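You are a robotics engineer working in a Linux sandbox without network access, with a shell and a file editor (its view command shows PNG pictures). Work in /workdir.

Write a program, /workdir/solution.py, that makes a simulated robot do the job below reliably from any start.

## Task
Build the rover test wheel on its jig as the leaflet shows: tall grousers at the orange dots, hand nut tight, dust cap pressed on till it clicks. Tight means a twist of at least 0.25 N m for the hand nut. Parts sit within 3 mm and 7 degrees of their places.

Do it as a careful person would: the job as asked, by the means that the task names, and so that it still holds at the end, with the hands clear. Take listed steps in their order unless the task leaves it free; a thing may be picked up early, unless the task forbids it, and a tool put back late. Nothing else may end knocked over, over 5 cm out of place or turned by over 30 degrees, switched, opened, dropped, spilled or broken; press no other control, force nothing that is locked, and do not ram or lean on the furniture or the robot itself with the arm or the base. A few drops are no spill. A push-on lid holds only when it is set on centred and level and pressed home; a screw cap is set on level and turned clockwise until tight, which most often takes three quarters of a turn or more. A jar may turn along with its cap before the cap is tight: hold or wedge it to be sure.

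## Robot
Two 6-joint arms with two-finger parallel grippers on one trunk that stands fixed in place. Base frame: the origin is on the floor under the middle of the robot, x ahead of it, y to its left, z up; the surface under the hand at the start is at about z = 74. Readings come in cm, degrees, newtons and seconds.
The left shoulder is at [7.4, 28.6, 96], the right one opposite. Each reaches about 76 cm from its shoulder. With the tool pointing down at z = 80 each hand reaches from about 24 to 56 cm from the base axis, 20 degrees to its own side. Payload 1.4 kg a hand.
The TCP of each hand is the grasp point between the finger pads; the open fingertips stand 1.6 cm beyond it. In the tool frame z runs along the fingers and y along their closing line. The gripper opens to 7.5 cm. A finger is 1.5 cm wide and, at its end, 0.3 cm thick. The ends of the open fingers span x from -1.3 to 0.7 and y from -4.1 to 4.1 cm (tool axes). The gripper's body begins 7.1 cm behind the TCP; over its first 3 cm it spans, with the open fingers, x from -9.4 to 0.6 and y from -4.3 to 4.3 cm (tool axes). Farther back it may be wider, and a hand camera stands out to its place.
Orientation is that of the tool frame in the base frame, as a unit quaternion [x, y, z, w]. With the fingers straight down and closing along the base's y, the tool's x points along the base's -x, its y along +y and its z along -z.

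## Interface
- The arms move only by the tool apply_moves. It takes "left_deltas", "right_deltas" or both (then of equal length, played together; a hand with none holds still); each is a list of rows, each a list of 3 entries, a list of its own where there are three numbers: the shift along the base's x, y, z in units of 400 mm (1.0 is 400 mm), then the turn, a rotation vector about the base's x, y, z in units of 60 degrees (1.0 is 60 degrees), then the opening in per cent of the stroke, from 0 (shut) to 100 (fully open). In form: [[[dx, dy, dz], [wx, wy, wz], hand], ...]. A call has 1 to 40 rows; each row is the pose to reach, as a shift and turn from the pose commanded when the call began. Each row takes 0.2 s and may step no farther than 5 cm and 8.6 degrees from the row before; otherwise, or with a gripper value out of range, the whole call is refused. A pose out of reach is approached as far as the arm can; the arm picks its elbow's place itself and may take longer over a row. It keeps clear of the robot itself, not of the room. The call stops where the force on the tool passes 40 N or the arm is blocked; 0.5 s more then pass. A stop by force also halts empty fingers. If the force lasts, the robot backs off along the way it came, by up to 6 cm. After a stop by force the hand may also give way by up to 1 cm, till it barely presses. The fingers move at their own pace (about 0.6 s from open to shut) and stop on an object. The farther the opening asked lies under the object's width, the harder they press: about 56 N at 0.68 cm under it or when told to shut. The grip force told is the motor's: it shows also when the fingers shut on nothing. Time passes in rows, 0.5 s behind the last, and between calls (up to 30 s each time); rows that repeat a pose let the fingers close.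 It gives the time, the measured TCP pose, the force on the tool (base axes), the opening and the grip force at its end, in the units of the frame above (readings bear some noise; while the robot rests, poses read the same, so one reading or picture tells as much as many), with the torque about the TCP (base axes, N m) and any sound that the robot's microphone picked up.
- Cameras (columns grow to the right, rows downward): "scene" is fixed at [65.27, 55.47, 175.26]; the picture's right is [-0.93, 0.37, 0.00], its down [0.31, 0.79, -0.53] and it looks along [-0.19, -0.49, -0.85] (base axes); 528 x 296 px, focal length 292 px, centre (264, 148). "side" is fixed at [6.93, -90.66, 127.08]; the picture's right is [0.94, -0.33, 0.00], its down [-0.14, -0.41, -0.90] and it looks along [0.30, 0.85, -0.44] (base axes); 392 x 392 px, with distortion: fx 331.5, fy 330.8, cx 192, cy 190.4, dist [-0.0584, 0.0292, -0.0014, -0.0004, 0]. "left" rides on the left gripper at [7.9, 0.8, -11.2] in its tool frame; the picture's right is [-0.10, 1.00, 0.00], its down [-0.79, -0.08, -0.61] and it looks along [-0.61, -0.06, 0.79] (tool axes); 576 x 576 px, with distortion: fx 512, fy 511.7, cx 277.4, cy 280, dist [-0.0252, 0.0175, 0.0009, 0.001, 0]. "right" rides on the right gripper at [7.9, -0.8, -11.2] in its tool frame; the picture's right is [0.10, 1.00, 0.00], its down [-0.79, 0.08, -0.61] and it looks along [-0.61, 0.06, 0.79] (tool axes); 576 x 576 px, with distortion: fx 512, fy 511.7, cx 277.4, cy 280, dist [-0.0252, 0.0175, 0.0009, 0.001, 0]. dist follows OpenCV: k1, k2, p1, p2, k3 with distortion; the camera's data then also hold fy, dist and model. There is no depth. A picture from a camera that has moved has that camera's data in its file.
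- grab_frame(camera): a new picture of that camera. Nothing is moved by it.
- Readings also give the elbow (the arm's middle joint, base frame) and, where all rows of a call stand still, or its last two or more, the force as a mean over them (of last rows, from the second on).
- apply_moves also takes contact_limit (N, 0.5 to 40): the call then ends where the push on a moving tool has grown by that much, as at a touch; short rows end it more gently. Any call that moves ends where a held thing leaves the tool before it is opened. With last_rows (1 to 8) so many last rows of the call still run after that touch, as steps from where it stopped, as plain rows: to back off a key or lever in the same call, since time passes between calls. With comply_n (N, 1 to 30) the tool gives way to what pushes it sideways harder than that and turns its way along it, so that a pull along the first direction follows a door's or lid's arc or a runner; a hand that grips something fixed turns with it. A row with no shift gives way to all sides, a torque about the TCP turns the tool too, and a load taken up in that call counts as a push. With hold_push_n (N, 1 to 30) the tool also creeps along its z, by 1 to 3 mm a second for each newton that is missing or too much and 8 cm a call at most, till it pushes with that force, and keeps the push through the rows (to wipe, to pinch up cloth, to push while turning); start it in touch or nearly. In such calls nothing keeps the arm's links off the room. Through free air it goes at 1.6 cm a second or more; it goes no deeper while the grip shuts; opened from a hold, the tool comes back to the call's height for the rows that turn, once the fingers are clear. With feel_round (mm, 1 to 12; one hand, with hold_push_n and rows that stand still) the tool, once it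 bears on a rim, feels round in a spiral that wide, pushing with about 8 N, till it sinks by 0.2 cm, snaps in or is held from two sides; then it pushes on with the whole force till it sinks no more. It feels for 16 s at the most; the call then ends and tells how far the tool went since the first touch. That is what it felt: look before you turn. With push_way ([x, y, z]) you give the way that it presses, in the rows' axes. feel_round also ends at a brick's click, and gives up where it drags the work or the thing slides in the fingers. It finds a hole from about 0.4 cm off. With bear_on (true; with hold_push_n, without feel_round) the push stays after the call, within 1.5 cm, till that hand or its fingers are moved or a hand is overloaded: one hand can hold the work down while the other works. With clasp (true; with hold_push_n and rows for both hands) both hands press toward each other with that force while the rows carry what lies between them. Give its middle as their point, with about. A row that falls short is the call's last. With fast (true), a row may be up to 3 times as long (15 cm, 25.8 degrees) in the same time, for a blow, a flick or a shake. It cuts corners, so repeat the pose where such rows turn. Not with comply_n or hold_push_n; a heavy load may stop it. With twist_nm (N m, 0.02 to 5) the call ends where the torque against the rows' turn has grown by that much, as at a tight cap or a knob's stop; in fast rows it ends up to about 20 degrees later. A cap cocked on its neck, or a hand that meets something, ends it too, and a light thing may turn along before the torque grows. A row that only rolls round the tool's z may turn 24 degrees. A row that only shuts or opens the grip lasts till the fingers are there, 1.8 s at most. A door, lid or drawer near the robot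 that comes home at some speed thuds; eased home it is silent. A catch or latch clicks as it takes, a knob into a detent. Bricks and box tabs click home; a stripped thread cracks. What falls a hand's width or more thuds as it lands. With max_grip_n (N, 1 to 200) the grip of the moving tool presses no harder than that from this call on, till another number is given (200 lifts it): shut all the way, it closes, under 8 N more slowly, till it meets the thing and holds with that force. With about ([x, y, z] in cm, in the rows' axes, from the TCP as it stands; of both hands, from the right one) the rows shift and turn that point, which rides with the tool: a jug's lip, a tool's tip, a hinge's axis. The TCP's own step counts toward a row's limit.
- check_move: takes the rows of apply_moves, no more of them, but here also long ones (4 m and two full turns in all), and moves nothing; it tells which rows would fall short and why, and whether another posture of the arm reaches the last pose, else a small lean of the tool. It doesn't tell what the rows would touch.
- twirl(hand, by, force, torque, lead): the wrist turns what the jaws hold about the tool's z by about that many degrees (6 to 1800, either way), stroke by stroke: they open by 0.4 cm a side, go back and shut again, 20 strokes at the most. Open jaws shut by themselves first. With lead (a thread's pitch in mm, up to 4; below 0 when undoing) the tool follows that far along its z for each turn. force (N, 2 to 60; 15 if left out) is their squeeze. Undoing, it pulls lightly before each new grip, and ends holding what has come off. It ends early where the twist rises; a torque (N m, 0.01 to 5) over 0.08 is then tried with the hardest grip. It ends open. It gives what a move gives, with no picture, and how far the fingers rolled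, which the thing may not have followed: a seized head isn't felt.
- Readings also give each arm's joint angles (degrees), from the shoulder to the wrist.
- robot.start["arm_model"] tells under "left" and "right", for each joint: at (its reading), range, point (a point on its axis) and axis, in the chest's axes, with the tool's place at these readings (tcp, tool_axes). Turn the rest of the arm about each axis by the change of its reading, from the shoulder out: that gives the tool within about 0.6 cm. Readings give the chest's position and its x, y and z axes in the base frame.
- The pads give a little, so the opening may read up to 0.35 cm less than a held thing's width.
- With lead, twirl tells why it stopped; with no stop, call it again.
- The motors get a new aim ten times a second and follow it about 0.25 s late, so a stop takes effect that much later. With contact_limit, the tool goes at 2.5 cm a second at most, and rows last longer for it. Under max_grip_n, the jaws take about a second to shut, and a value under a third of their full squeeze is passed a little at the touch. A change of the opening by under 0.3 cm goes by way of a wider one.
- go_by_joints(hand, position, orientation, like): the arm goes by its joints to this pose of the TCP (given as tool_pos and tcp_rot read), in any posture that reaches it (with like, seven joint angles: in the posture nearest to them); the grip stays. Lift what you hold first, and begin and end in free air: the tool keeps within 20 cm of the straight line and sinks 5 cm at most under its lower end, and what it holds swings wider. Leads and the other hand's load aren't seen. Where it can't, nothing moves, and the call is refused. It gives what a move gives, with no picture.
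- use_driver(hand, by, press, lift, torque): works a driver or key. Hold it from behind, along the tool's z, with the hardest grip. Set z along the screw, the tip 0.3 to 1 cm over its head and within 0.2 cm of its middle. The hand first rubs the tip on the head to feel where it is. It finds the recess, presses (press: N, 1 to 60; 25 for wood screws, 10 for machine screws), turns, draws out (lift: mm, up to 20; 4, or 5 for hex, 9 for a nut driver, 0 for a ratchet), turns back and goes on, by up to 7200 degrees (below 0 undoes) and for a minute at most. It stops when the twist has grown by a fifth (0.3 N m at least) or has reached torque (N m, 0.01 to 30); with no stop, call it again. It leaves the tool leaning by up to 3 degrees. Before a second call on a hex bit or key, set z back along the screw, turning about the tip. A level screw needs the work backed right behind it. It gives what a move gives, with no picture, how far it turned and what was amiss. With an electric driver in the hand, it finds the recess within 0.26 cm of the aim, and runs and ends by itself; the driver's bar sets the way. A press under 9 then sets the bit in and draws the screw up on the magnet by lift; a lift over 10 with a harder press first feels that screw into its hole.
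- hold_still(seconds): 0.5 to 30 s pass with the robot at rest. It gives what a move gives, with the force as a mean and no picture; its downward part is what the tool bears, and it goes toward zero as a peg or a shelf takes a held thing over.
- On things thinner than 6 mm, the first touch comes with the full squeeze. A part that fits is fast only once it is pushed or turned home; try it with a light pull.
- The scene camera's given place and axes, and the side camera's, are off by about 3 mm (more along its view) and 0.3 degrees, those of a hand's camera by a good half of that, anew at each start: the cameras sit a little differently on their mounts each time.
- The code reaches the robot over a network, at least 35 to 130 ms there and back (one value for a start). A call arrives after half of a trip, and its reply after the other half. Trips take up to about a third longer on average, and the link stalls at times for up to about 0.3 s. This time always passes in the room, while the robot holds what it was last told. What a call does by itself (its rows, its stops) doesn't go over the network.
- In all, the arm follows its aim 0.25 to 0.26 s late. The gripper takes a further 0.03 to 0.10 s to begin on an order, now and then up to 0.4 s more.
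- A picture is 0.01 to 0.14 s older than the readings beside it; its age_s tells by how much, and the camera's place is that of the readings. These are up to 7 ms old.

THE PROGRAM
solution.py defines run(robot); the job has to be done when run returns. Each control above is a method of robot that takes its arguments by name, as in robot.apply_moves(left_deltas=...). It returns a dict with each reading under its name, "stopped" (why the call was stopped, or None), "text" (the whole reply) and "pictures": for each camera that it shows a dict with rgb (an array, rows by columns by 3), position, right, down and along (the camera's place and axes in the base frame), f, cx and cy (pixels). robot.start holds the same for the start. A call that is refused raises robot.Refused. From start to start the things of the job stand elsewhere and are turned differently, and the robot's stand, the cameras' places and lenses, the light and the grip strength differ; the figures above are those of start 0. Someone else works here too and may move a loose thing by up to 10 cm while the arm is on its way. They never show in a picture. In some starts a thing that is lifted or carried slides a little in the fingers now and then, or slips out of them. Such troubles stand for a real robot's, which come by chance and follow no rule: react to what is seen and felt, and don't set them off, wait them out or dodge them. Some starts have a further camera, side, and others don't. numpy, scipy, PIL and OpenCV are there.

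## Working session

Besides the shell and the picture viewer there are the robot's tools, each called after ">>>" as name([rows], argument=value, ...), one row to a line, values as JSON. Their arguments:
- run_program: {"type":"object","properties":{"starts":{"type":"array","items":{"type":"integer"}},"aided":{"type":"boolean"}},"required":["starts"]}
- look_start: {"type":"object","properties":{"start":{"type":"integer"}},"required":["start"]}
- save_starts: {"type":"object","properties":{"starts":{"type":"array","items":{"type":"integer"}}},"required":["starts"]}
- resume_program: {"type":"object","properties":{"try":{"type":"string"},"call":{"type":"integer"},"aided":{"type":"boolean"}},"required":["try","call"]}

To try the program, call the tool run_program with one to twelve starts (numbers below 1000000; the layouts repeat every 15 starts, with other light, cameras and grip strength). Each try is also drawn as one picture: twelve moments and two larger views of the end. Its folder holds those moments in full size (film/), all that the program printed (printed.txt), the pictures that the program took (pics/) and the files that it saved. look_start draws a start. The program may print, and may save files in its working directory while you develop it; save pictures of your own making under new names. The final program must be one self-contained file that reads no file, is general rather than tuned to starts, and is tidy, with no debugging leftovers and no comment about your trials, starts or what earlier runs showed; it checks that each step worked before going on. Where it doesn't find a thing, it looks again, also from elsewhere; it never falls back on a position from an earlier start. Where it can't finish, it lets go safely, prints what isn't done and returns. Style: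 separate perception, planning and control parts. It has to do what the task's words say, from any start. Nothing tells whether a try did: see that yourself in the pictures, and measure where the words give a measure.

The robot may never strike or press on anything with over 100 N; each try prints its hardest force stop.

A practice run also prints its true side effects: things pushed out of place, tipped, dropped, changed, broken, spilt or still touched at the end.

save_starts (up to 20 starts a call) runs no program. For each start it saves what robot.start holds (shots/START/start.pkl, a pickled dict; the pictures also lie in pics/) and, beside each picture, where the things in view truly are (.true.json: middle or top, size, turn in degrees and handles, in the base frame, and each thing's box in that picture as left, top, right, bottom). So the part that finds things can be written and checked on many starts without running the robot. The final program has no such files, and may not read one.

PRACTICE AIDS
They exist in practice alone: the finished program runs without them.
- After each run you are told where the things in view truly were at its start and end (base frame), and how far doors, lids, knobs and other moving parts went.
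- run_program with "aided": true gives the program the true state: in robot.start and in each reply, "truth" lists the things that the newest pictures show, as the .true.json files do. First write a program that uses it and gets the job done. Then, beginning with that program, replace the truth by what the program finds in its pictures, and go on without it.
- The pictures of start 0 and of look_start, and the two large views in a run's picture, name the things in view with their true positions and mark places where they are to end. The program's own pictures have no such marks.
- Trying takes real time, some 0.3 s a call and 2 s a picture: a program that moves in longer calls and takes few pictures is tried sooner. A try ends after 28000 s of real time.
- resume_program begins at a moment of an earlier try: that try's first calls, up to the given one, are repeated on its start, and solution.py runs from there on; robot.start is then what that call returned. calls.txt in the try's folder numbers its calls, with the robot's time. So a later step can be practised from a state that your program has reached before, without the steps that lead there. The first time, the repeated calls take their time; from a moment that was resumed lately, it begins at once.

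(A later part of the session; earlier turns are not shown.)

```bash
cd /workdir && cat src/g_control.py src/d_vision.py
```

```text
# ======================================================================================
# Control
# ======================================================================================

class Stopped(Trouble):
    """The robot ended a move early."""


class Link:
    """The connection to the robot, with its latest readings and all that it has heard."""

    def __init__(self, robot):
        self.robot, self.readings, self.sounds = robot, dict(robot.start), []

    def call(self, name, **arguments):
        try:
            reply = getattr(self.robot, name)(**arguments)
        except self.robot.Refused as refusal:
            raise Trouble(f"the robot refused: {refusal}") from refusal
        self.readings.update(reply)
        self.sounds += re.findall(r"\w+", str(reply.get("heard") or ""))
        return reply

    @property
    def clicked(self):
        """Whether something has clicked home and not popped off again."""
        sounds = [sound for sound in self.sounds if sound in ("click", "snap", "pop")]
        return bool(sounds) and sounds[-1] != "pop"

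    def picture(self, camera):
        return self.call("grab_frame", camera=camera)["pictures"][camera]


class Arm:
    """Moves one arm to true poses, in spite of its reading errors, its friction and its softness.

    Each joint is a spring between its command and its place. The command leads the joint by the
    friction, on the side toward which it moves, and by the sag under the load. A move ends with a
    run-up in which every joint turns the same way as in the descent that may follow.
    """

    COMPLIANCE = np.array([0.72, 0.72, 0.72, 5.7, 5.7, 5.7])
    FRICTION = np.array([0.15, 0.38, 0.25, 0.25, 0.3, 0.17])
    RUN_UP, RUN_UP_HEIGHT = np.array([0.55, 0.3, 0.0, 0.0, 0.5, 0.5]), 0.6
    EASING = (0.0, 0.0, 0.2, 0.45, 0.68, 0.86, 0.96, 1.0)
    ROW_LENGTH, ROW_TURN, MOST_ROWS = 4.2, 7.5, 40

    def __init__(self, link, side, calibration):
        self.link, self.side, self.calibration = link, side, calibration
        self.chain = calibration.chains[side]
        self.command, self.aim, self.ways = self.joints, self.joints, np.zeros(6)
        self.asked_opening, self.held, self.bearing, self.pressing = STROKE, None, False, 0.0
        picture = link.robot.start["pictures"][side]
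        self.camera = inv(self.pose_as_read) @ View(picture).pose
        self.first_view = HandView(picture, side, self.joints, self.camera, STROKE, self.load)

    def reading(self, name):
        return self.link.readings[f"{self.side}_{name}"]

    @property
    def pose_as_read(self):
        return pose_from(Rotation.from_quat(self.reading("tcp_rot")).as_matrix(), self.reading("tool_pos"))

    @property
    def joints(self):
        return self.chain.inverse(self.pose_as_read)

    @property
    def opening(self):
        return float(self.reading("grip_width"))

    @property
    def load(self):
        """Where, in the tool frame, the hand bears a weight, and that weight less what it presses down with."""
        if not self.held:
            return PAD, -self.pressing
        return self.held.middle, 9.81 * self.held.shape.weight * self.bearing - self.pressing

    @property
    def tool(self):
        return self.tool_at(self.joints)

    def tool_at(self, joints):
        return self.calibration.tool(self.side, joints, self.load)

    def joints_for(self, tool):
        return self.calibration.joints(self.side, tool, self.load)

    def reachable(self, tools):
        joints = self.joints_for(np.asarray(tools))
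        if self.chain.slack(joints).min() < 0.5:
            raise Trouble(f"a pose is out of the {self.side} arm's reach")
        return joints

    def look(self):
        """A picture from the hand's camera, placed as well as is known."""
        view = HandView(self.link.picture(self.side), self.side, self.joints, self.camera, self.opening, self.load)
        self.calibration.move_on(self.side, view.joints)
        self.calibration.place(view)
        return view

    # ----- rows

    def efforts(self, path, lengths, turn_limit):
        """How many rows each step of a path of joints takes."""
        poses = self.chain.forward(path)
        steps = inv(poses[:-1]) @ poses[1:]
        turns = Rotation.from_matrix(steps[:, :3, :3]).magnitude() / RAD
        return np.maximum(norm(steps[:, :3, 3], axis=1) / lengths, turns / turn_limit)

    def timed(self, path, lengths):
        """Rows along a path of joints, no longer than the lengths given for its points."""
        lengths = np.broadcast_to(np.minimum(lengths, self.ROW_LENGTH), len(path))[1:]
        efforts = np.maximum(self.efforts(path, lengths, np.minimum(self.ROW_TURN, 3 * lengths)),
                             np.abs(np.diff(path, axis=0)).max(1) / 10)
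        total = np.append(0, np.cumsum(efforts + 1e-9))
        marks = np.linspace(0, total[-1], 1 + math.ceil(total[-1]))[1:]
        return list(np.transpose([np.interp(marks, total, column) for column in path.T]))

    def straight(self, start, end, step):
        """Rows along a straight line of the tool, the last step shorter."""
        way = max(distance(start, end), norm(offset(inv(start) @ end)[3:]) / 6)
        count = max(1, math.ceil(way / step))
        shares = [(k + 1) / count for k in range(count - 1)] + ([1 - 0.3 / count] if way > 0.8 else []) + [1.0]
        return list(self.reachable([blend(start, end, share) for share in shares]))

    def lead(self, joints):
        point, weight = self.load
        return self.ways * self.FRICTION + self.COMPLIANCE * self.chain.torques(joints, point, (0, 0, weight))

    def send(self, commands, opening=None, **options):
        """Sends joint commands as rows. Gives why the robot stopped, or None."""
        path = np.vstack([self.command, commands])
        counts = np.ceil(self.efforts(path, 4.8, 8.3) + 1e-9).astype(int)
        commands = np.vstack([np.linspace(a, b, count + 1)[1:] for a, b, count in zip(path, path[1:], counts)])
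        self.asked_opening = self.asked_opening if opening is None else float(np.clip(opening, 0, STROKE))
        for first in range(0, len(commands), self.MOST_ROWS):
            some = commands[first:first + self.MOST_ROWS]
            start, poses = self.chain.forward(self.command), self.chain.forward(some)
            turns = Rotation.from_matrix(poses[:, :3, :3] @ start[:3, :3].T).as_rotvec(degrees=True)
            rows = [[((pose - start)[:3, 3] / 40).tolist(), (spin / 60).tolist(), 100 * self.asked_opening / STROKE]
                    for pose, spin in zip(poses, turns)]
            reply = self.link.call("apply_moves", **{f"{self.side}_deltas": rows}, **options)
            self.command = some[-1]
            stopped = reply["stopped"] or ("out of reach" if "out of reach" in reply["text"] else None)
            if stopped:
                self.command, self.aim, self.pressing = self.joints, self.joints, 0.0
                self.held = None if "left the tool" in stopped else self.held
                return stopped
        return None

    def follow(self, rows, opening=None, trust=1.0, **options):
        """Takes the joints through the rows. In free air, what is missed at the end is trusted to last."""
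        commands = []
        for row in rows:
            self.ways = np.where(np.abs(row - self.aim) > 0.03, np.sign(row - self.aim), self.ways)
            self.aim = row
            commands.append(row + self.lead(row))
        stopped = self.send(commands, opening, **options)
        if stopped:
            raise Stopped(f"the {self.side} arm was stopped: {stopped}")
        self.command = self.command + trust * (self.joints - self.aim)

    # ----- moves

    def go(self, goal, path=None, lengths=2.0, opening=None, onward=(), trust=1.0):
        """Goes along the path, if one is given, to the goal joints, and on through the onward ones."""
        down = self.chain.inverse(shift(z=-0.2) @ self.chain.forward(goal)) - goal
        start = goal - down * self.RUN_UP_HEIGHT / 0.2 - np.where(down < -0.002, -1, 1) * self.RUN_UP
        path = np.linspace(self.joints, goal, 5) if path is None else path
        rows = self.timed(path + (start - goal) * np.linspace(0, 1, len(path))[:, None] ** 3, lengths)
        rows += [start + share * (goal - start) for share in self.EASING[2 * bool(len(onward)):]]
        self.follow(rows + list(onward), opening, trust)

    def slide(self, tool, step, trust=0.0, **options):
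        """Moves the aim straight to a tool pose, whatever the tool meets."""
        self.follow(self.straight(self.tool_at(self.aim), tool, step), trust=trust, **options)

    def lift(self, height, opening=None):
        """Goes straight up, as far as the arm reaches."""
        tool = self.tool
        joints = self.joints_for(np.array([shift(z=z) @ tool for z in np.linspace(0, height, 8)]))
        joints = joints[np.cumprod(self.chain.slack(joints) > 1) > 0]
        if len(joints) > 1:
            self.follow(self.timed(joints, np.linspace(0.6, 3.0, len(joints))), opening, trust=0.5)

    def set_opening(self, opening, **options):
        self.send([self.command], opening, **options)

    def press(self, force):
        """Presses straight down with a force, or stops pressing. Tells whether it got that far."""
        commands = []
        for self.pressing in np.linspace(self.pressing, force, 2 + int(abs(force - self.pressing) / 2))[1:]:
            commands.append(self.aim + self.lead(self.aim))
        return not self.send(commands)

    def twist(self, point):
        """The torque (N m) with which the hand turns clockwise about an upright line through the point."""
        lever = (self.tool[:3, 3] - point) / 100
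        return self.reading("ft_torque")[Z] + np.cross(lever, self.reading("ft_force"))[Z]

    def set_bearing(self, bearing):
        """Takes the held part's weight over, or hands it over, with the tool where it is."""
        self.bearing = bearing
        self.follow([self.joints] * 2, trust=0.0)


# ======================================================================================
# Perception: pictures and model fitting
# ======================================================================================

# Colour contrasts that do not change with shading, as weights of red, green and blue.
CONTRASTS = {"warm": (1, -0.5, -0.5), "orange": (1, -0.5, -0.5), "red": (1, -0.5, -0.5),
             "yellow": (0.5, 0.5, -1), "blue": (-1, 0, 1), "green": (-0.5, 1, -0.5)}
# Lowest hue, highest hue and lowest saturation of the parts' colours.
HUES = {"red": (-15, 12, 0.35), "orange": (12, 38, 0.4), "yellow": (39, 72, 0.33), "blue": (203, 240, 0.42)}


class View:
    """A picture, with the pose of its camera and the things that are known to block the sight."""

    def __init__(self, picture):
        self.image = cv2.GaussianBlur(np.asarray(picture["rgb"], np.float32), (0, 0), 0.6)
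        axes = Rotation.from_matrix(np.c_[picture["right"], picture["down"], picture["along"]])
        self.pose = pose_from(axes.as_matrix(), picture["position"])
        self.focal = np.array([picture["f"], picture.get("fy", picture["f"])])
        self.centre = np.array([picture["cx"], picture["cy"]])
        self.lens = np.array(picture.get("dist", np.zeros(5)), float)
        self.size = np.array(self.image.shape[1::-1])
        self.hand, self.last_row = [], self.size[1]
        self.features = {"any": self.image / math.sqrt(3)}

    def project(self, points):
        local = transform(inv(self.pose), points)
        x, y = np.moveaxis(np.clip(local[..., :2] / np.maximum(local[..., 2:], 0.5), -3, 3), -1, 0)
        k1, k2, p1, p2, k3 = self.lens
        r = np.minimum(x * x + y * y, 1.0)
        gain = 1 + r * (k1 + r * (k2 + r * k3))
        return np.stack([x * gain + 2 * p1 * x * y + p2 * (r + 2 * x * x),
                         y * gain + 2 * p2 * x * y + p1 * (r + 2 * y * y)], -1) * self.focal + self.centre

    def point_at(self, pixel, z):
        """Where the ray through a pixel meets the level z."""
        flat = cv2.undistortPoints(((pixel - self.centre) / self.focal).reshape(1, 1, 2), np.eye(3), self.lens)
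        ray = self.pose[:3, :3] @ np.append(flat, 1)
        return self.pose[:3, 3] + ray * (z - self.pose[2, 3]) / min(ray[2], -0.01)

    def contains(self, pixels, border=0.0):
        return ((pixels >= border) & (pixels <= np.array([self.size[0], self.last_row]) - 1 - border)).all(-1)

    def feature(self, name):
        if name not in self.features:
            if name in ("bright", "dark"):
                self.features[name] = self.image.mean(2) * (1 if name == "bright" else -1)
            else:
                self.features[name] = 300 * (self.image @ np.float32(CONTRASTS[name])) / (self.image.sum(2) + 30)
        return self.features[name]

    def coloured(self, colour, strictness=1.0):
        if "hsv" not in self.features:
            self.features["hsv"] = cv2.cvtColor(self.image, cv2.COLOR_RGB2HSV)
        hue, saturation, value = np.moveaxis(self.features["hsv"], -1, 0)
        low, high, least = HUES[colour]
        return ((hue - low) % 360 < high - low) & (saturation > least * strictness) & (value * saturation > 14 * strictness)

    def outlines(self, thing):
        return [cv2.convexHull(self.project(transform(thing.pose, solid.corners)).astype(np.float32))[:, 0]
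                for solid in thing.shape.solids]

    def covered(self, things, margin=0):
        """The pixels that the things cover."""
        mask = np.zeros(self.image.shape[:2], np.uint8)
        for thing in things:
            paint(mask, self.outlines(thing))
        return cv2.dilate(mask, np.ones((2 * margin + 1,) * 2, np.uint8)) > 0

    def blocked(self, things=()):
        mask = self.covered([*self.hand, *things], 4)
        mask[self.last_row:] = True
        return mask

    def sample(self, image, pixels):
        pixels = pixels.astype(np.float32)
        return cv2.remap(np.asarray(image, np.float32), pixels[..., 0], pixels[..., 1], cv2.INTER_LINEAR)

    def find_edges(self, feature, pixels, normals, radius):
        """How far along its normal from each pixel the likeliest edge lies; NaN if there is none."""
        steps = np.arange(-radius - 1, radius + 1.01, 0.5)
        profile = self.sample(self.feature(feature), pixels[:, None] + steps[:, None] * normals[:, None])
        slope = profile[:, :-2] - profile[:, 2:]
        slope = norm(slope, axis=2) if slope.ndim == 3 else slope
        before, here, after, steps = slope[:, :-2], slope[:, 1:-1], slope[:, 2:], steps[2:-2]
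        peak = (here >= before) & (here > after) & (here > 2.5)
        score = peak * np.sqrt(np.abs(here)) * np.exp(-(steps / radius) ** 2)
        best = np.arange(len(pixels)), score.argmax(1)
        curve = np.minimum(before[best] - 2 * here[best] + after[best], -1e-6)
        return np.where(score[best] > 0, steps[best[1]] + (before[best] - after[best]) / (4 * curve), np.nan)


def paint(mask, outlines, origin=0.0):
    for outline in outlines:
        cv2.fillConvexPoly(mask, np.round((outline - origin) * 16).astype(np.int32), 1, cv2.LINE_8, 4)
    return mask


def silhouette(view, thing, spacing=3.0):
    """Points along the outline of a thing as the view sees it, in the thing's frame."""
    pixels = [view.project(transform(thing.pose, s.corners)).astype(np.float32) for s in thing.shape.solids]
    hulls = [cv2.convexHull(p, clockwise=True, returnPoints=False)[:, 0] for p in pixels]
    points = []
    for k, (solid, hull) in enumerate(zip(thing.shape.solids, hulls)):
        ends = np.append(hull, hull[0])
        along = np.append(0, np.cumsum(norm(np.diff(pixels[k][ends], axis=0), axis=1)))
        marks = np.linspace(0, along[-1], int(np.clip(along[-1] / spacing, 12, 160)), endpoint=False) + 0.3
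        side = np.minimum(np.searchsorted(along, marks), len(hull)) - 1
        share = ((marks - along[side]) / np.maximum(np.diff(along)[side], 1e-6))[:, None]
        a, b = ends[side], ends[side + 1]
        outside = np.ones(len(marks), bool)
        for other, other_hull in zip(pixels[:k] + pixels[k + 1:], hulls[:k] + hulls[k + 1:]):
            outside &= [cv2.pointPolygonTest(other[other_hull], tuple(map(float, p)), True) < -0.5
                        for p in pixels[k][a] * (1 - share) + pixels[k][b] * share]
        start, step = solid.corners[a], solid.corners[b] - solid.corners[a]
        points.append(np.c_[start + share * step, unit(step)][outside])
    return np.vstack(points)


def in_sight(view, thing, points, blockers, margin):
    """Which of the points, given in the thing's frame, no blocker hides."""
    points, eye = transform(thing.pose, points), view.pose[:3, 3]
    free = np.ones(len(points), bool)
    for blocker in blockers:
        ways, to_middle = unit(points - eye), blocker.middle - eye
        near = norm(np.cross(ways, to_middle), axis=1) < blocker.shape.radius + margin
        if near.any():
            back = inv(blocker.pose)
            free[near] &= ~blocker.shape.hides(transform(back, points[near]), transform(back, [eye])[0], margin)
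    return free


def match_edges(view, thing, blockers, radius):
    """Model points that should show, the pixels where their edges were found, and the normals."""
    edges = [(feature, edge[in_sight(view, thing, edge[:, :3], [thing], -0.03)])
             for feature, edge in thing.shape.edges]
    if thing.shape.outline:
        edges.append((thing.shape.outline, silhouette(view, thing)))
    features = np.concatenate([np.full(len(edge), feature) for feature, edge in edges])
    edge = np.vstack([edge for _, edge in edges])
    pixels = view.project(transform(thing.pose, edge[:, :3]))
    ways = unit(view.project(transform(thing.pose, edge[:, :3] + 0.02 * edge[:, 3:])) - pixels)
    normals = np.c_[-ways[:, 1], ways[:, 0]]
    shows = view.contains(pixels, radius + 2)
    shows[shows] = in_sight(view, thing, edge[shows, :3], blockers, 0.06 + 0.02 * radius)
    steps = np.full(len(edge), np.nan)
    for feature in np.unique(features[shows]):
        some = shows & (features == feature)
        steps[some] = view.find_edges(feature, pixels[some], normals[some], radius)
    found = pixels + steps[:, None] * normals
    tinted = np.isin(features, list(CONTRASTS)) & ~np.isnan(steps)
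    if radius <= 3 and tinted.any():
        # A colour's contrast is blurred and mostly ends a little inside the part; the plain picture puts it right.
        finer = view.find_edges("any", found[tinted] + 0.5 * normals[tinted], normals[tinted], 2.5)
        found[tinted] += np.nan_to_num(finer + 0.75)[:, None] * normals[tinted]
    signed = np.isin(features, ["bright", "dark"])
    return edge[shows, :3], found[shows], normals[shows], signed[shows], shows.sum() / max(len(shows), 1)


class Fit:
    """The pose at which a shape's edges lie best on those of a picture.

    `spread` is the covariance of the first guess and `information` what the picture adds, both
    for nudges in the part's frame. `seen` is the share of its edges that should show, and
    `support` the share of those that was found.
    """

    PIXEL_NOISE, EDGE_BIAS = 0.8, 0.35

    def __init__(self, view, shape, guess, spread, others=(), radii=(8, 5, 3, 2, 2), start=None):
        self.shape, self.pose, self.guess = shape, guess if start is None else start, guess
        self.support = self.seen = self.count = self.error = 0.0
        self.information, self.bias = np.zeros((6, 6)), 0.0
        self.prior = np.diag(np.full(7, self.EDGE_BIAS ** -2))
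        self.prior[:6, :6] = inv(spread)
        for radius in radii:
            thing = Thing(shape, self.pose)
            points, found, normals, signed, self.seen = match_edges(view, thing, [*view.hand, *others], radius)
            good = ~np.isnan(found[:, 0])
            if good.sum() < 12:
                self.support = self.count = 0.0
                return
            for _ in range(3):
                errors = self.improve(view, points[good], found[good], normals[good], signed[good], radius)
            self.count = float((np.abs(errors) < 1.0).sum())
            self.support, self.error = self.count / len(points), float(np.median(np.abs(errors)))

    def improve(self, view, points, found, normals, signed, radius):
        errors = ((view.project(transform(self.pose, points)) - found) * normals).sum(1) + self.bias * signed
        relative = inv(view.pose) @ self.pose
        local = transform(relative, points)
        pull = normals * view.focal / local[:, 2:]
        pull = np.c_[pull, -(pull * local[:, :2]).sum(1) / local[:, 2]] @ relative[:3, :3]
        rows = np.c_[pull, np.cross(points, pull) * RAD, signed]
        scale = max(0.5, radius / 4)
        weights = 1 / (1 + (errors / scale) ** 2) / max(self.PIXEL_NOISE, scale) ** 2
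        normal = rows.T @ (rows * weights[:, None])
        away = np.append(offset(inv(self.guess) @ self.pose), self.bias)
        step = -np.linalg.solve(normal + self.prior, rows.T @ (errors * weights) + self.prior @ away)
        self.pose, self.bias = self.pose @ nudge(step[:6]), self.bias + step[6]
        self.information = normal[:6, :6] - np.outer(normal[6, :6], normal[6, :6]) / (normal + self.prior)[6, 6]
        return errors


def persist(view, fit, spread, others, good):
    """The best of this fit and of new ones begun round about it, till one has good support."""
    random = np.random.default_rng(0)
    for _ in range(30):
        if fit.support >= good or fit.seen < 0.1:
            break
        start = fit.pose @ nudge(random.normal(0, (0.7, 0.7, 0.7, 1.5, 1.5, 2.0)))
        other = Fit(view, fit.shape, fit.guess, spread, others, (14, 10, 7, 5, 3, 2, 2), start)
        fit = max(fit, other, key=lambda option: option.count * option.support)
    return fit


def spread_of(sigmas, frame=np.eye(4)):
    """The covariance of independent nudges along the axes of a frame, given in the part's frame."""
    carry = adjoint(frame)
    return carry @ np.diag(np.square(sigmas)) @ carry.T


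def level_spread(shape, pose, across, up, tilt, yaw):
    """The same for nudges along the base's axes, about the middle of the part."""
    return spread_of((across, across, up, tilt, tilt, yaw), pose_from(pose[:3, :3].T, shape.middle))


# ======================================================================================
# Perception: finding parts
# ======================================================================================

class Chart:
    """A grid of points over a rectangle of the bench."""

    def __init__(self, xs, ys, step=0.25):
        self.step, self.origin = step, np.array([xs[0], ys[0]])
        self.points = np.stack(np.meshgrid(np.arange(*xs, step), np.arange(*ys, step)), -1)

    def pixels(self, view, z):
        return view.project(np.dstack([self.points, np.full(self.points.shape[:2], z)]))

    def cell(self, position):
        return tuple(np.round((np.asarray(position)[..., :2] - self.origin) / self.step).astype(int).T[::-1])


def plan_view(shape, yaw, step):
    """A part seen from straight above, and the band around it."""
    half = int((shape.high[X] + 1.2) / step)
    outlines = [cv2.convexHull(np.float32(transform(turn(Z, yaw), solid.corners)[:, :2] / step))[:, 0]
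                for solid in shape.solids]
    inside = paint(np.zeros((2 * half + 1,) * 2, np.uint8), outlines, -half)
    if shape is WASHER:
        cv2.circle(inside, (half, half), round(0.5 / step), 0, -1)
    band = cv2.dilate(inside, cv2.getStructuringElement(cv2.MORPH_ELLIPSE, (2 * round(0.9 / step) + 1,) * 2))
    return np.float32(inside), np.float32(band - inside)


def guess_flat(view, shape, chart, floor, others=(), count=3):
    """Likely poses of a part that is known by its top face, with their scores, best first."""
    feature, top = {JIG: (view.feature("blue"), DISC_TOP), DRUM: (view.feature("bright"), DRUM_HEIGHT),
                    COVER: (-view.image[..., 1], 0.4), WASHER: (view.image[..., 0], 0.6)}[shape]
    pixels = chart.pixels(view, floor + top)
    valid = np.float32(view.sample(~view.blocked(others), pixels) > 0.99)
    values = view.sample(feature, pixels) * valid

    def total(image, template):
        return cv2.filter2D(image, -1, template, borderType=cv2.BORDER_CONSTANT)

    yaws = np.arange(0, shape.period, 6) if shape in (DRUM, COVER) else [0.0]
    scores = []
    for yaw in yaws:
        inside, band = plan_view(shape, yaw, chart.step)
        counts = [np.maximum(total(valid, template), 1) for template in (inside, band)]
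        means = [total(values, template) / n for template, n in zip((inside, band), counts)]
        scatter = sum(total(values ** 2, t) / n - m ** 2 for t, n, m in zip((inside, band), counts, means))
        share = np.minimum(counts[0] / inside.sum(), counts[1] / band.sum())
        contrast = means[0] - means[1]
        scores.append(contrast / np.sqrt(np.abs(contrast ** 2 + 2 * scatter) + 100) * np.sqrt(share) * (share > 0.3))
    best, which = np.max(scores, 0), np.argmax(scores, 0)
    guesses = []
    for _ in range(count):
        cell = np.unravel_index(best.argmax(), best.shape)
        guesses.append((float(best[cell]), shift(*chart.points[cell], floor) @ turn(Z, yaws[which[cell]])))
        best[norm(chart.points - chart.points[cell], axis=2) < 2.0] = -1
    return [guess for guess in guesses if guess[0] > 0.25]


def colour_field(view, colour, hiding, others=()):
    """1 where the colour shows, -1 where it does not, and 0 where it is faint or hidden.

    The colour counts for nothing on the `hiding` things, and its lack for nothing on the others.
    """
    lacking = ~view.coloured(colour, 0.55) & ~view.blocked(others)
    return (np.float32(view.coloured(colour)) - lacking) * ~view.blocked(hiding)


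def agreement(view, field, thing):
    """The shares of a thing's outline that show its colour and that show another."""
    outlines = view.outlines(thing)
    area = cv2.contourArea(cv2.convexHull(np.vstack(outlines)))
    mask = paint(np.zeros(field.shape, np.uint8), outlines)
    whole = view.contains(np.vstack(outlines)).all()
    if thing.shape.bore is not None:
        bore = np.float32(view.project(transform(thing.pose, thing.shape.bore)))
        mask -= mask & paint(np.zeros_like(mask), [bore])
        area -= cv2.contourArea(bore)
    values = field[mask > 0]
    area = max(len(values) if whole else area, 1)
    return (values > 0).sum() / area, (values < 0).sum() / area


def guess_coloured(view, shapes, field, blob, floors, count):
    """Poses of the shapes, at rest on any of the floors, whose outlines cover a blob best."""
    rows, columns = np.nonzero(blob)
    pixel = np.array([columns.mean(), rows.mean()])
    depth = norm(view.point_at(pixel, floors[0] + 2) - view.pose[:3, 3])
    scale, half = min(1.0, 10 * depth / view.focal[0]), 64
    warp = np.c_[np.eye(2) * scale, half - scale * pixel]
    patch = cv2.warpAffine(np.where(blob, field, np.minimum(field, 0)), warp, (2 * half,) * 2)
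    guesses = []
    for shape in shapes:
        for floor, stance, yaw in itertools.product(floors, shape.stances, np.arange(0, max(shape.period, 1), 15)):
            pose = shift(z=floor) @ turn(Z, yaw) @ stance
            middle = Thing(shape, pose).middle
            thing = Thing(shape, shift(*(view.point_at(pixel, middle[Z]) - middle)) @ pose)
            outlines = [(outline - pixel) * scale + half for outline in view.outlines(thing)]
            corner = np.floor(np.vstack(outlines).min(0))
            size = np.ceil(np.vstack(outlines).max(0) - corner).astype(int) + 1
            if size.max() < 2 * half:
                template = np.float32(paint(np.zeros(size[::-1], np.uint8), outlines, corner))
                if shape is SPACER:
                    template *= 0.8
                _, score, _, place = cv2.minMaxLoc(cv2.matchTemplate(patch, template, cv2.TM_CCORR))
                moved = view.point_at(pixel + (place - corner) / scale, middle[Z])
                guesses.append((score, Thing(shape, shift(*(moved - middle)) @ pose)))
    return [thing for _, thing in sorted(guesses, key=lambda guess: -guess[0])[:count]]
```

```bash
cd /workdir && cat src/e_bench.py
```

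```text
# ======================================================================================
# Perception: where the hands truly are
# ======================================================================================

class Calibration:
    """A Kalman filter over the errors of both arms' readings and over the jig's place.

    An arm's error is made of joint offsets, the joints' sag under weight, the way the hand is
    mounted, and a drift that holds only near the posture in which it was seen.
    """

    OFFSET, SAG, MOUNT, DRIFT = (np.arange(6) + 6 * k for k in range(4))
    FIRST = {"left": 0, "right": 24}
    JIG = np.arange(48, 51)
    DRIFT_SIGMA, DRIFT_RANGE = np.array([0.16, 0.1, 0.12, 0.2, 0.2, 0.2]), 25.0
    SIGMA = np.r_[np.full(6, 1.6), 0.01, 0.1, 0.1, 0.4, 0.4, 0.4, [0.15] * 3, [0.5] * 3, DRIFT_SIGMA]

    def __init__(self, readings, jig_pose):
        self.chains = {side: Kinematics(side, readings) for side in SIDES}
        self.seen_at = {side: np.zeros(6) for side in SIDES}
        self.covariance = np.diag(np.r_[self.SIGMA, self.SIGMA, 1.0, 1.0, 8.0] ** 2)
        self.state = np.zeros(51)
        for first in self.FIRST.values():
            self.state[first + self.SAG] = 0, 0.05, 0.05, 0.5, 0.5, 0.5
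        self.state[self.JIG] = *jig_pose[:2, 3], yaw_of(jig_pose)

    @property
    def jig_pose(self):
        x, y, yaw = self.state[self.JIG]
        return shift(x, y, MAT_Z) @ turn(Z, yaw)

    def memory(self, side, joints):
        return np.exp(-norm(joints - self.seen_at[side], axis=-1, keepdims=True) / self.DRIFT_RANGE)

    def joint_errors(self, side, joints, load):
        state = self.state[self.FIRST[side]:]
        return (state[self.OFFSET] + state[self.SAG] * self.chains[side].gravity(joints, load)
                + state[self.DRIFT] * self.memory(side, joints))

    def mount(self, side):
        return nudge(self.state[self.FIRST[side] + self.MOUNT])

    def tool(self, side, joints, load):
        """The true tool pose at these joint readings."""
        return self.chains[side].forward(joints + self.joint_errors(side, joints, load)) @ self.mount(side)

    def joints(self, side, tool, load):
        """The joint readings at which the tool is truly at this pose."""
        true = self.chains[side].inverse(tool @ inv(self.mount(side)))
        return true - self.joint_errors(side, true - self.joint_errors(side, true, load), load)

    def move_on(self, side, joints):
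        """Lets the drift fade on the way to a new posture."""
        drift, keep = self.FIRST[side] + self.DRIFT, 0.95 * self.memory(side, joints)[0]
        self.state[drift] *= keep
        self.covariance[drift] *= keep
        self.covariance[:, drift] *= keep
        self.covariance[drift, drift] += (1 - keep ** 2) * self.DRIFT_SIGMA ** 2
        self.seen_at[side] = joints

    def sensitivity(self, view, pose, on_jig):
        """How a part at this pose seems to move in the view with each entry of the state."""
        chain = self.chains[view.side]
        jacobian = chain.jacobian(view.joints)
        tool = np.hstack([jacobian, jacobian * chain.gravity(view.joints, view.load), np.eye(6), jacobian])
        rows = np.zeros((6, len(self.state)))
        rows[:, self.FIRST[view.side] + np.arange(24)] = -adjoint(inv(pose) @ view.tool) @ tool
        if on_jig:
            rows[:, self.JIG] = adjoint(inv(pose) @ shift(*self.jig_pose[:3, 3]))[:, [0, 1, 5]]
        return rows

    def spread(self, view, pose, on_jig=False):
        rows = self.sensitivity(view, pose, on_jig)
        return rows @ self.covariance @ rows.T

    def place(self, view):
        """Gives a hand camera's view its true pose."""
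        view.set_tool(self.tool(view.side, view.joints, view.load))

    def learn(self, view, fit, expected, slack, on_jig):
        """Takes in the fit of a part that lies at the expected pose, give or take the slack."""
        relative, seat = inv(view.pose) @ fit.pose, inv(self.jig_pose) @ expected
        rows = self.sensitivity(view, expected, on_jig)
        noise = inv(fit.information + np.eye(6) * 1e-4) + np.diag([0.02] * 3 + [0.04] * 3) ** 2 + slack
        surprise = offset(inv(expected) @ fit.pose)
        note("    surprise", surprise @ inv(rows @ self.covariance @ rows.T + noise) @ surprise)
        if surprise @ inv(rows @ self.covariance @ rows.T + noise) @ surprise > 60:
            # The filter has been too sure of this arm.
            entries = self.FIRST[view.side] + np.arange(24)
            self.covariance[entries, entries] += 0.1 * self.SIGMA ** 2
        gain = self.covariance @ rows.T @ inv(rows @ self.covariance @ rows.T + noise)
        before = self.state.copy()
        for _ in range(3):
            expected = self.jig_pose @ seat if on_jig else expected
            surprise = offset(inv(expected) @ view.pose @ relative) + rows @ (self.state - before)
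            self.state = before + gain @ surprise
            self.place(view)
        self.covariance -= gain @ rows @ self.covariance
        fit.pose = view.pose @ relative


class HandView(View):
    """A picture from a hand's camera, with the fingers in it."""

    def __init__(self, picture, side, joints, camera, opening, load):
        super().__init__(picture)
        self.side, self.joints, self.camera, self.opening, self.load = side, joints, camera, opening, load
        self.last_row = int(0.74 * self.size[1])
        self.set_tool(self.pose @ inv(camera))

    def set_tool(self, tool):
        self.tool, self.pose = tool, tool @ self.camera
        self.hand = [Thing(shape, tool @ shift(y=sign * self.opening / 2)) for sign, shape in FINGERS.items()]


def camera_on_hand(view):
    """The camera's true pose in the tool frame, from the open fingertips in its picture; or None."""
    view.hand = []
    fit = Fit(view, FINGERTIPS, view.tool, spread_of([0.2] * 3 + [0.1] * 3), radii=(12, 8, 5, 3, 2, 2))
    view.set_tool(view.tool)
    return inv(fit.pose) @ view.pose if fit.support > 0.65 else None


# ======================================================================================
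# Perception: the bench
# ======================================================================================

def fixture(name, solid, seat=None):
    return Thing(Shape(name, [solid]), np.eye(4), seat)


class Bench:
    """All that is known to stand before the robot. The mat and its fittings go with the jig."""

    MAT_X, MAT_Y = (-21.5, 12.5), (-46.0, 46.0)

    def __init__(self, jig_pose):
        self.jig = Thing(JIG, jig_pose, seat=np.eye(4))
        self.mounted, self.loose = [], []
        x, y = jig_pose[:2, 3]
        self.chart = Chart((x - 32, x + 17), (y - 58, y + 58))
        self.floors = [fixture("mat", box(self.MAT_X, self.MAT_Y, (-6, 0)), shift()),
                       fixture("table", box((10, 130), (-90, 90), (60, TABLE_Z)))]
        self.holders = Thing(HOLDERS, jig_pose, seat=np.eye(4))
        self.post = fixture("washer's post", prism([(1.1, 0), (1.1, WASHER_POST), (0.4, WASHER_POST + 0.7)]),
                            shift(7.5, -18.5))
        self.fittings = [self.holders, self.post]
        backdrop = Convex([(x, y, z) for x, z in ((13.2, -5), (13.2, 8), (30, 27), (70, 27), (70, -5)) for y in (-80, 80)])
        self.platform = fixture("robot's platform", box((-10, 16.2), (-43.3, 43.3), (79.8, 86.2)))
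        self.furniture = [fixture("leaflet and tray", backdrop, shift()), self.platform,
                          fixture("robot's mast", box((-9, -1), (-4, 4), (86, 180)))]
        self.set_jig(jig_pose)

    def set_jig(self, pose):
        for thing in self.wheel + self.floors + self.fittings + self.furniture:
            if thing.seat is not None:
                thing.pose = pose @ thing.seat

    @property
    def wheel(self):
        return [self.jig, *self.mounted]

    @property
    def things(self):
        return self.wheel + self.loose

    def obstacles(self):
        return self.things + self.fittings + self.furniture

    def find(self, shape, among=None):
        return [thing for thing in (self.loose if among is None else among) if thing.shape is shape]

    def forget(self, thing):
        self.loose = [other for other in self.loose if other is not thing]

    def seat_pose(self, seat):
        """Where a seat is; a grouser's goes with the drum, which has some play."""
        if seat.shape not in GROUSERS:
            return self.jig.pose @ seat.pose
        drum = self.find(DRUM, self.mounted)[0]
        mouth = drum.pose @ inv(drum.seat) @ shift(z=GROUSER_HALF) @ seat.pose
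        return shift(*mouth[:3, 3]) @ turn(Z, yaw_of(mouth)) @ shift(z=-GROUSER_HALF)

    def off_mat(self, points):
        """How far points lie beyond the mat's edge; below zero for those over the mat."""
        local = (np.asarray(points)[..., :2] - self.jig.pose[:2, 3]) @ self.jig.pose[:2, :2]
        low, high = np.transpose([self.MAT_X, self.MAT_Y])
        return np.maximum(low - local, local - high).max(-1)

    def floors_near(self, point):
        beyond = self.off_mat(point)
        return [z for z, possible in ((MAT_Z, beyond < 3), (TABLE_Z, beyond > -3)) if possible]

    def can_rest(self, thing, floor):
        if floor == MAT_Z:
            return self.off_mat(thing.middle) < 0.7
        return self.off_mat(transform(thing.pose, thing.shape.corners)).min() > -0.7 and self.off_mat(thing.middle) < 6

    def zone_points(self, spacing, z):
        """Points over the mat and over the strip of table before it and beside it."""
        step = round(spacing / self.chart.step)
        points = self.chart.points[::step, ::step].reshape(-1, 2)
        points = points[(self.off_mat(points) < 5) & (points[:, X] < self.jig.pose[X, 3] + self.MAT_X[1])]
        return np.c_[points, np.full(len(points), z)]

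    def zone(self, view):
        """The pixels in which loose parts are looked for."""
        mask = np.zeros(view.image.shape[:2], np.uint8)
        for z in (TABLE_Z, MAT_Z + 3):
            pixels = view.project(self.zone_points(0.25, z))
            mask[tuple(pixels[view.contains(pixels)].astype(int).T[::-1])] = 1
        return cv2.dilate(mask, np.ones((15, 15), np.uint8)) > 0


class Eyes:
    """Keeps the calibration and the bench up to date from pictures."""

    COLOURED = {"orange": (TALL,), "blue": (SHORT,), "yellow": (SPACER, CAP), "red": (NUT,)}
    # How far a part on the jig may lie from its seat: across, up, tilt and yaw.
    PLAY = {JIG: (0.01, 0.01, 0.01, 0.01), DRUM: (0.05, 0.08, 0.4, 2.0), COVER: (0.05, 0.08, 0.4, 2.0)}

    def __init__(self, calibration, bench):
        self.calibration, self.bench = calibration, bench

    def reseat(self):
        self.bench.set_jig(self.calibration.jig_pose)

    def radii(self, view, shape, pose, spread):
        """Search radii, in pixels, that fall from what the spread allows to the finest."""
        sigma = math.sqrt(np.trace(spread[:3, :3]) + np.trace(spread[3:, 3:]) * (shape.radius * RAD) ** 2)
        first = np.clip(1.5 * sigma * view.focal[0] / distance(pose, view.pose), 5, 20)
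        return (*np.geomspace(first, 2, 3 + int(first / 5)), 2)

    def fit(self, view, shape, guess, slack, others=(), on_jig=False):
        spread = slack + self.calibration.spread(view, guess, on_jig)
        return Fit(view, shape, guess, spread, others, self.radii(view, shape, guess, spread))

    def sight_jig(self, view):
        """Finds the bare jig, however far off the readings are, and learns from it."""
        jig, slack = self.bench.jig, spread_of([0.01] * 6)
        x, y = jig.pose[:2, 3]
        spread = self.calibration.spread(view, jig.pose, True)
        guesses = [jig.pose]
        if np.trace(spread[:3, :3]) > 0.5 ** 2:
            places = guess_flat(view, JIG, Chart((x - 16, x + 16), (y - 16, y + 16)), MAT_Z, count=1)
            yaws = np.arange(0, 72, 12) if spread[5, 5] > 5 ** 2 else [yaw_of(jig.pose)]
            guesses += [pose @ turn(Z, wrap(yaw, 72)) for _, pose in places for yaw in yaws]
        fits = [Fit(view, JIG, guess, spread, radii=(14, 10, 7, 5, 3, 2, 2)) for guess in guesses]
        best = persist(view, max(fits, key=lambda fit: fit.count), spread, (), 0.9)
        note("  jig", best.support, best.seen)
        if best.support < 0.82 or best.seen < 0.35:
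            return False
        if spread[5, 5] > 5 ** 2:
            best.pose = JIG.turned_like(best.pose, jig.pose)
            self.calibration.state[Calibration.JIG[2]] = yaw_of(best.pose)
        self.calibration.learn(view, best, self.calibration.jig_pose, slack, True)
        self.reseat()
        return True

    def sight_holders(self, view, held=()):
        """Learns from the holders, if the view shows enough of them."""
        self.reseat()
        pose, slack = self.bench.jig.pose, spread_of([0.04] * 6)
        spread = slack + self.calibration.spread(view, pose, True)
        fit = Fit(view, HOLDERS, pose, spread, self.bench.things + list(held), (16, 11, 7, 5, 3, 2, 2))
        if fit.support > 0.7 and fit.count > 70:
            self.calibration.learn(view, fit, pose, slack, True)
            self.reseat()
        note("  holders", fit.support, fit.count, offset(inv(pose) @ fit.pose))

    def sight_wheel(self, view, held=()):
        """Fits the topmost large part on the jig and learns from it. Gives the part, or None."""
        self.reseat()
        thing = [thing for thing in self.bench.wheel if thing.shape in self.PLAY][-1]
        slack = level_spread(thing.shape, thing.pose, *self.PLAY[thing.shape])
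        others = [other for other in self.bench.things if other is not thing] + list(held)
        fit = self.fit(view, thing.shape, thing.pose, slack, others, True)
        least = 20 if fit.support > 0.7 else 60
        fit = persist(view, fit, slack + 9 * self.calibration.spread(view, thing.pose, True), others, 0.7)
        note("  wheel", fit.support, fit.count, least)
        if fit.support < 0.7 or fit.count < least:
            return None
        self.calibration.learn(view, fit, thing.pose, slack, True)
        self.reseat()
        thing.pose = fit.pose
        return thing

    def spot_flat(self, view, shape, chart=None):
        """The best fit of a loose drum, cover or washer in the view, or None."""
        others = [thing for thing in self.bench.things if thing.shape is not shape or thing.seat is not None]
        guesses = [pose for _, pose in guess_flat(view, shape, chart or self.bench.chart, MAT_Z, others)]
        if shape is WASHER:
            post = self.bench.post.pose
            raised = [pose for _, pose in guess_flat(view, shape, chart or self.bench.chart, MAT_Z + WASHER_POST, others)]
            guesses = ([pose for pose in guesses if distance(pose, post) > 2.8]
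                       + [pose for pose in raised if distance(pose, post) < 2.5])
        guesses += [thing.pose for thing in self.bench.find(shape)]
        fits = [self.fit(view, shape, pose, level_spread(shape, pose, 0.4, 0.05, 0.1, 4.0), others)
                for pose in guesses if self.bench.off_mat(pose[:3, 3]) < 2]
        fit = max(fits, key=lambda fit: fit.count * fit.support, default=None)
        if fit and fit.support > 0.25:
            slack = level_spread(shape, fit.guess, 1.0, 0.05, 0.1, 8.0)
            fits.append(persist(view, fit, slack + self.calibration.spread(view, fit.guess), others, 0.7))
        fits = [fit for fit in fits if fit.seen > 0.3 and fit.support > (0.7 if shape is WASHER else 0.45)]
        return max(fits, key=lambda fit: fit.support * math.sqrt(fit.seen), default=None)

    def learn_level(self, view, fit):
        """Learns from a part that lies flat on the mat, if it is large and shows well."""
        if fit.shape is WASHER or fit.support < 0.7:
            return
        expected = shift(*fit.pose[:2, 3], MAT_Z) @ turn(Z, yaw_of(fit.pose))
        self.calibration.learn(view, fit, expected, level_spread(fit.shape, expected, 5, 0.03, 0.05, 20), False)

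    def field(self, view, colour, held=()):
        others = [thing for thing in self.bench.loose if thing.shape.colour not in (colour, None)]
        others.append(self.bench.holders)
        return colour_field(view, colour, self.bench.wheel + self.bench.find(DRUM) + list(held), others)

    def explain(self, view, shapes, field, blob, others):
        """The part that explains a coloured blob best, with a quality from 0 to 1; or None."""
        rows, columns = np.nonzero(blob)
        point = view.point_at(np.array([columns.mean(), rows.mean()]), MAT_Z + 1.5)
        # From close by, a part's size in the picture may tell its height better than the arm's readings do.
        close = blob.sum() > 2500
        doubt = 5 if close else 1
        sigma = math.sqrt(doubt * self.calibration.spread(view, shift(*point))[Z, Z])
        lifts = sigma * np.array([0, -1, 1, -2, 2] if close and sigma > 0.2 else [0])
        blockers = [thing for thing in self.bench.things if thing.seat is not None or thing.shape not in shapes]
        options = []
        for floor in self.bench.floors_near(point):
            for guess in guess_coloured(view, shapes, field, blob, floor + lifts, 12 if close else 5):
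                slack = level_spread(guess.shape, guess.pose, 0.3, 0.05, 0.3, 10.0)
                spread = slack + doubt * self.calibration.spread(view, guess.pose)
                fit = Fit(view, guess.shape, guess.pose, spread, [*others, *blockers, self.bench.holders],
                          (8, 6, 4, 2.5, 2) if close else (6, 4, 2.5, 2))
                thing = Thing(guess.shape, fit.pose)
                hits, misses = agreement(view, field, thing)
                if fit.support > 0.55 and hits > 0.5 and misses < 0.3 * hits and self.bench.can_rest(thing, floor):
                    # An outline may fit either way round; what was seen before tips the balance.
                    trust = 1 + 0.4 * any(map(thing.resembles, self.bench.loose))
                    options.append((trust * fit.count * fit.support / (1 + fit.error), fit.support * fit.seen, thing))
        return max(options, key=lambda option: option[0])[1:] if options else None

    def spot_coloured(self, view, colour, field, held=()):
        """The loose parts of a colour that the view shows, each with the quality of its fit."""
        field, found = field.copy(), []
        count, labels = cv2.connectedComponents(np.uint8(field > 0))
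        for label in np.unique(labels[self.bench.zone(view) & (labels > 0)]):
            blob, others = labels == label, list(held)
            while 120 < blob.sum() < 40000:
                best = self.explain(view, self.COLOURED[colour], field, blob, others)
                if best is None:
                    break
                found.append(best)
                others.append(best[1])
                covered = view.covered(others[-1:], 2)
                field[covered] = 0
                rest = cv2.morphologyEx(np.uint8(blob & ~covered), cv2.MORPH_OPEN, np.ones((5, 5), np.uint8)) > 0
                blob = rest if rest.sum() < 0.9 * blob.sum() else rest & False
        return found

    def take_stock(self, views, wanted):
        """Finds the wanted loose parts, given as a count for each shape, in views of the whole bench."""
        bench = self.bench
        bench.loose = []
        for shape in (DRUM, COVER, WASHER):
            fits = [(self.spot_flat(view, shape), view) for view in views if wanted[shape]]
            fits = [(fit, view) for fit, view in fits if fit]
            if fits:
                fit, view = max(fits, key=lambda pair: pair[0].support * math.sqrt(pair[0].seen))
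                bench.loose.append(Thing(shape, fit.pose))
        for colour, shapes in self.COLOURED.items():
            if not any(wanted[shape] for shape in shapes):
                continue
            fields = [self.field(view, colour) for view in views]
            options = []
            for view, field in zip(views, fields):
                for quality, thing in self.spot_coloured(view, colour, field):
                    votes = np.sum([agreement(v, f, thing) for v, f in zip(views, fields)], axis=0)
                    options.append((quality + (votes[0] - 2 * votes[1]) / (votes.sum() + 0.5), thing))
            for score, thing in sorted(options, key=lambda option: -option[0]):
                alone = all(norm(thing.middle - other.middle) > 2.2 for other in bench.loose if other.shape.colour)
                if score > 0.6 and alone and len(bench.find(thing.shape)) < wanted[thing.shape]:
                    bench.loose.append(thing)

    def refresh(self, view, colour):
        """Brings the loose parts of a colour up to date with a view. Gives those that it shows."""
        bench, shown = self.bench, []
        field = self.field(view, colour)
        found = [thing for quality, thing in self.spot_coloured(view, colour, field) if quality > 0.5]
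        for thing in [thing for thing in bench.loose if thing.shape.colour == colour]:
            twins = [new for new in found if new.shape is thing.shape and norm(new.middle - thing.middle) < 2]
            hits, misses = agreement(view, field, thing)
            if twins:
                thing.pose = thing.shape.turned_like(twins[0].pose, thing.pose)
                found.remove(twins[0])
                shown.append(thing)
            elif misses > 0.25 and misses > 4 * hits:
                bench.forget(thing)
        bench.loose += found
        return shown + found

    def sight_kind(self, view, shape, near=None):
        """Brings the loose parts of a shape up to date. Gives those that the view shows."""
        if shape.colour:
            return self.refresh(view, shape.colour)
        chart = None if near is None else Chart(near[X] + np.array([-24, 24]), near[Y] + np.array([-24, 24]))
        fit = self.spot_flat(view, shape, chart)
        if fit is None:
            return []
        self.learn_level(view, fit)
        if not self.bench.find(shape):
            self.bench.loose.append(Thing(shape, fit.pose))
        thing = self.bench.find(shape)[0]
        thing.pose = shape.turned_like(fit.pose, thing.pose)
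        return [thing]

    def sight_held(self, view, held):
        """Measures where a part, given in the tool frame, sits in the fingers. Tells whether it could."""
        pinch = shift(*PAD)
        slack = spread_of((0.25, 0.1, 0.25, 1.0, 3.0, 2.0), inv(held.pose) @ pinch)

        def attempt(slide):
            guess = view.tool @ pinch @ slide @ inv(pinch) @ held.pose
            return Fit(view, held.shape, guess, slack, self.bench.wheel, (12, 8, 5, 3, 2, 2))

        best = attempt(np.eye(4))
        if best.support < 0.8:
            down = -view.tool[2, :3]
            slides = [shift(*(down * drop)) @ turn(Y, swing) for drop in (0, 0.6) for swing in (-20, -10, 0, 10, 20)]
            slid = max(map(attempt, slides), key=lambda fit: fit.count * fit.support)
            best = slid if slid.support > best.support + 0.15 else best
        note("  held", round(best.support, 2), best.count, offset(inv(view.tool @ held.pose) @ best.pose))
        if best.support < 0.45 or best.count < 20:
            return None
        held.pose = inv(view.tool) @ best.pose
        return best

    def sight_seated(self, view, thing, highest):
        """How far over its seat a part on the jig stands, up to the highest; None if it does not show."""
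        shape, others = thing.shape, [other for other in self.bench.things if other is not thing]
        slack = level_spread(shape, thing.pose, 0.07, 0.3, 1.0, 2.0)
        fits = [self.fit(view, shape, shift(z=lift) @ thing.pose, slack, others, True)
                for lift in np.arange(0, highest + 0.3, 0.5)]
        fits = [fit for fit in fits if norm((fit.pose - thing.pose)[:2, 3]) < 0.4]
        best = max(fits, key=lambda fit: fit.count * fit.support ** 2, default=None)
        note("  seated", shape.name, best and (round(best.support, 2), best.count, offset(inv(thing.pose) @ best.pose)))
        if best is None or best.support < 0.55 or best.count < 15:
            return None
        return (best.pose - thing.pose)[Z, 3]
```

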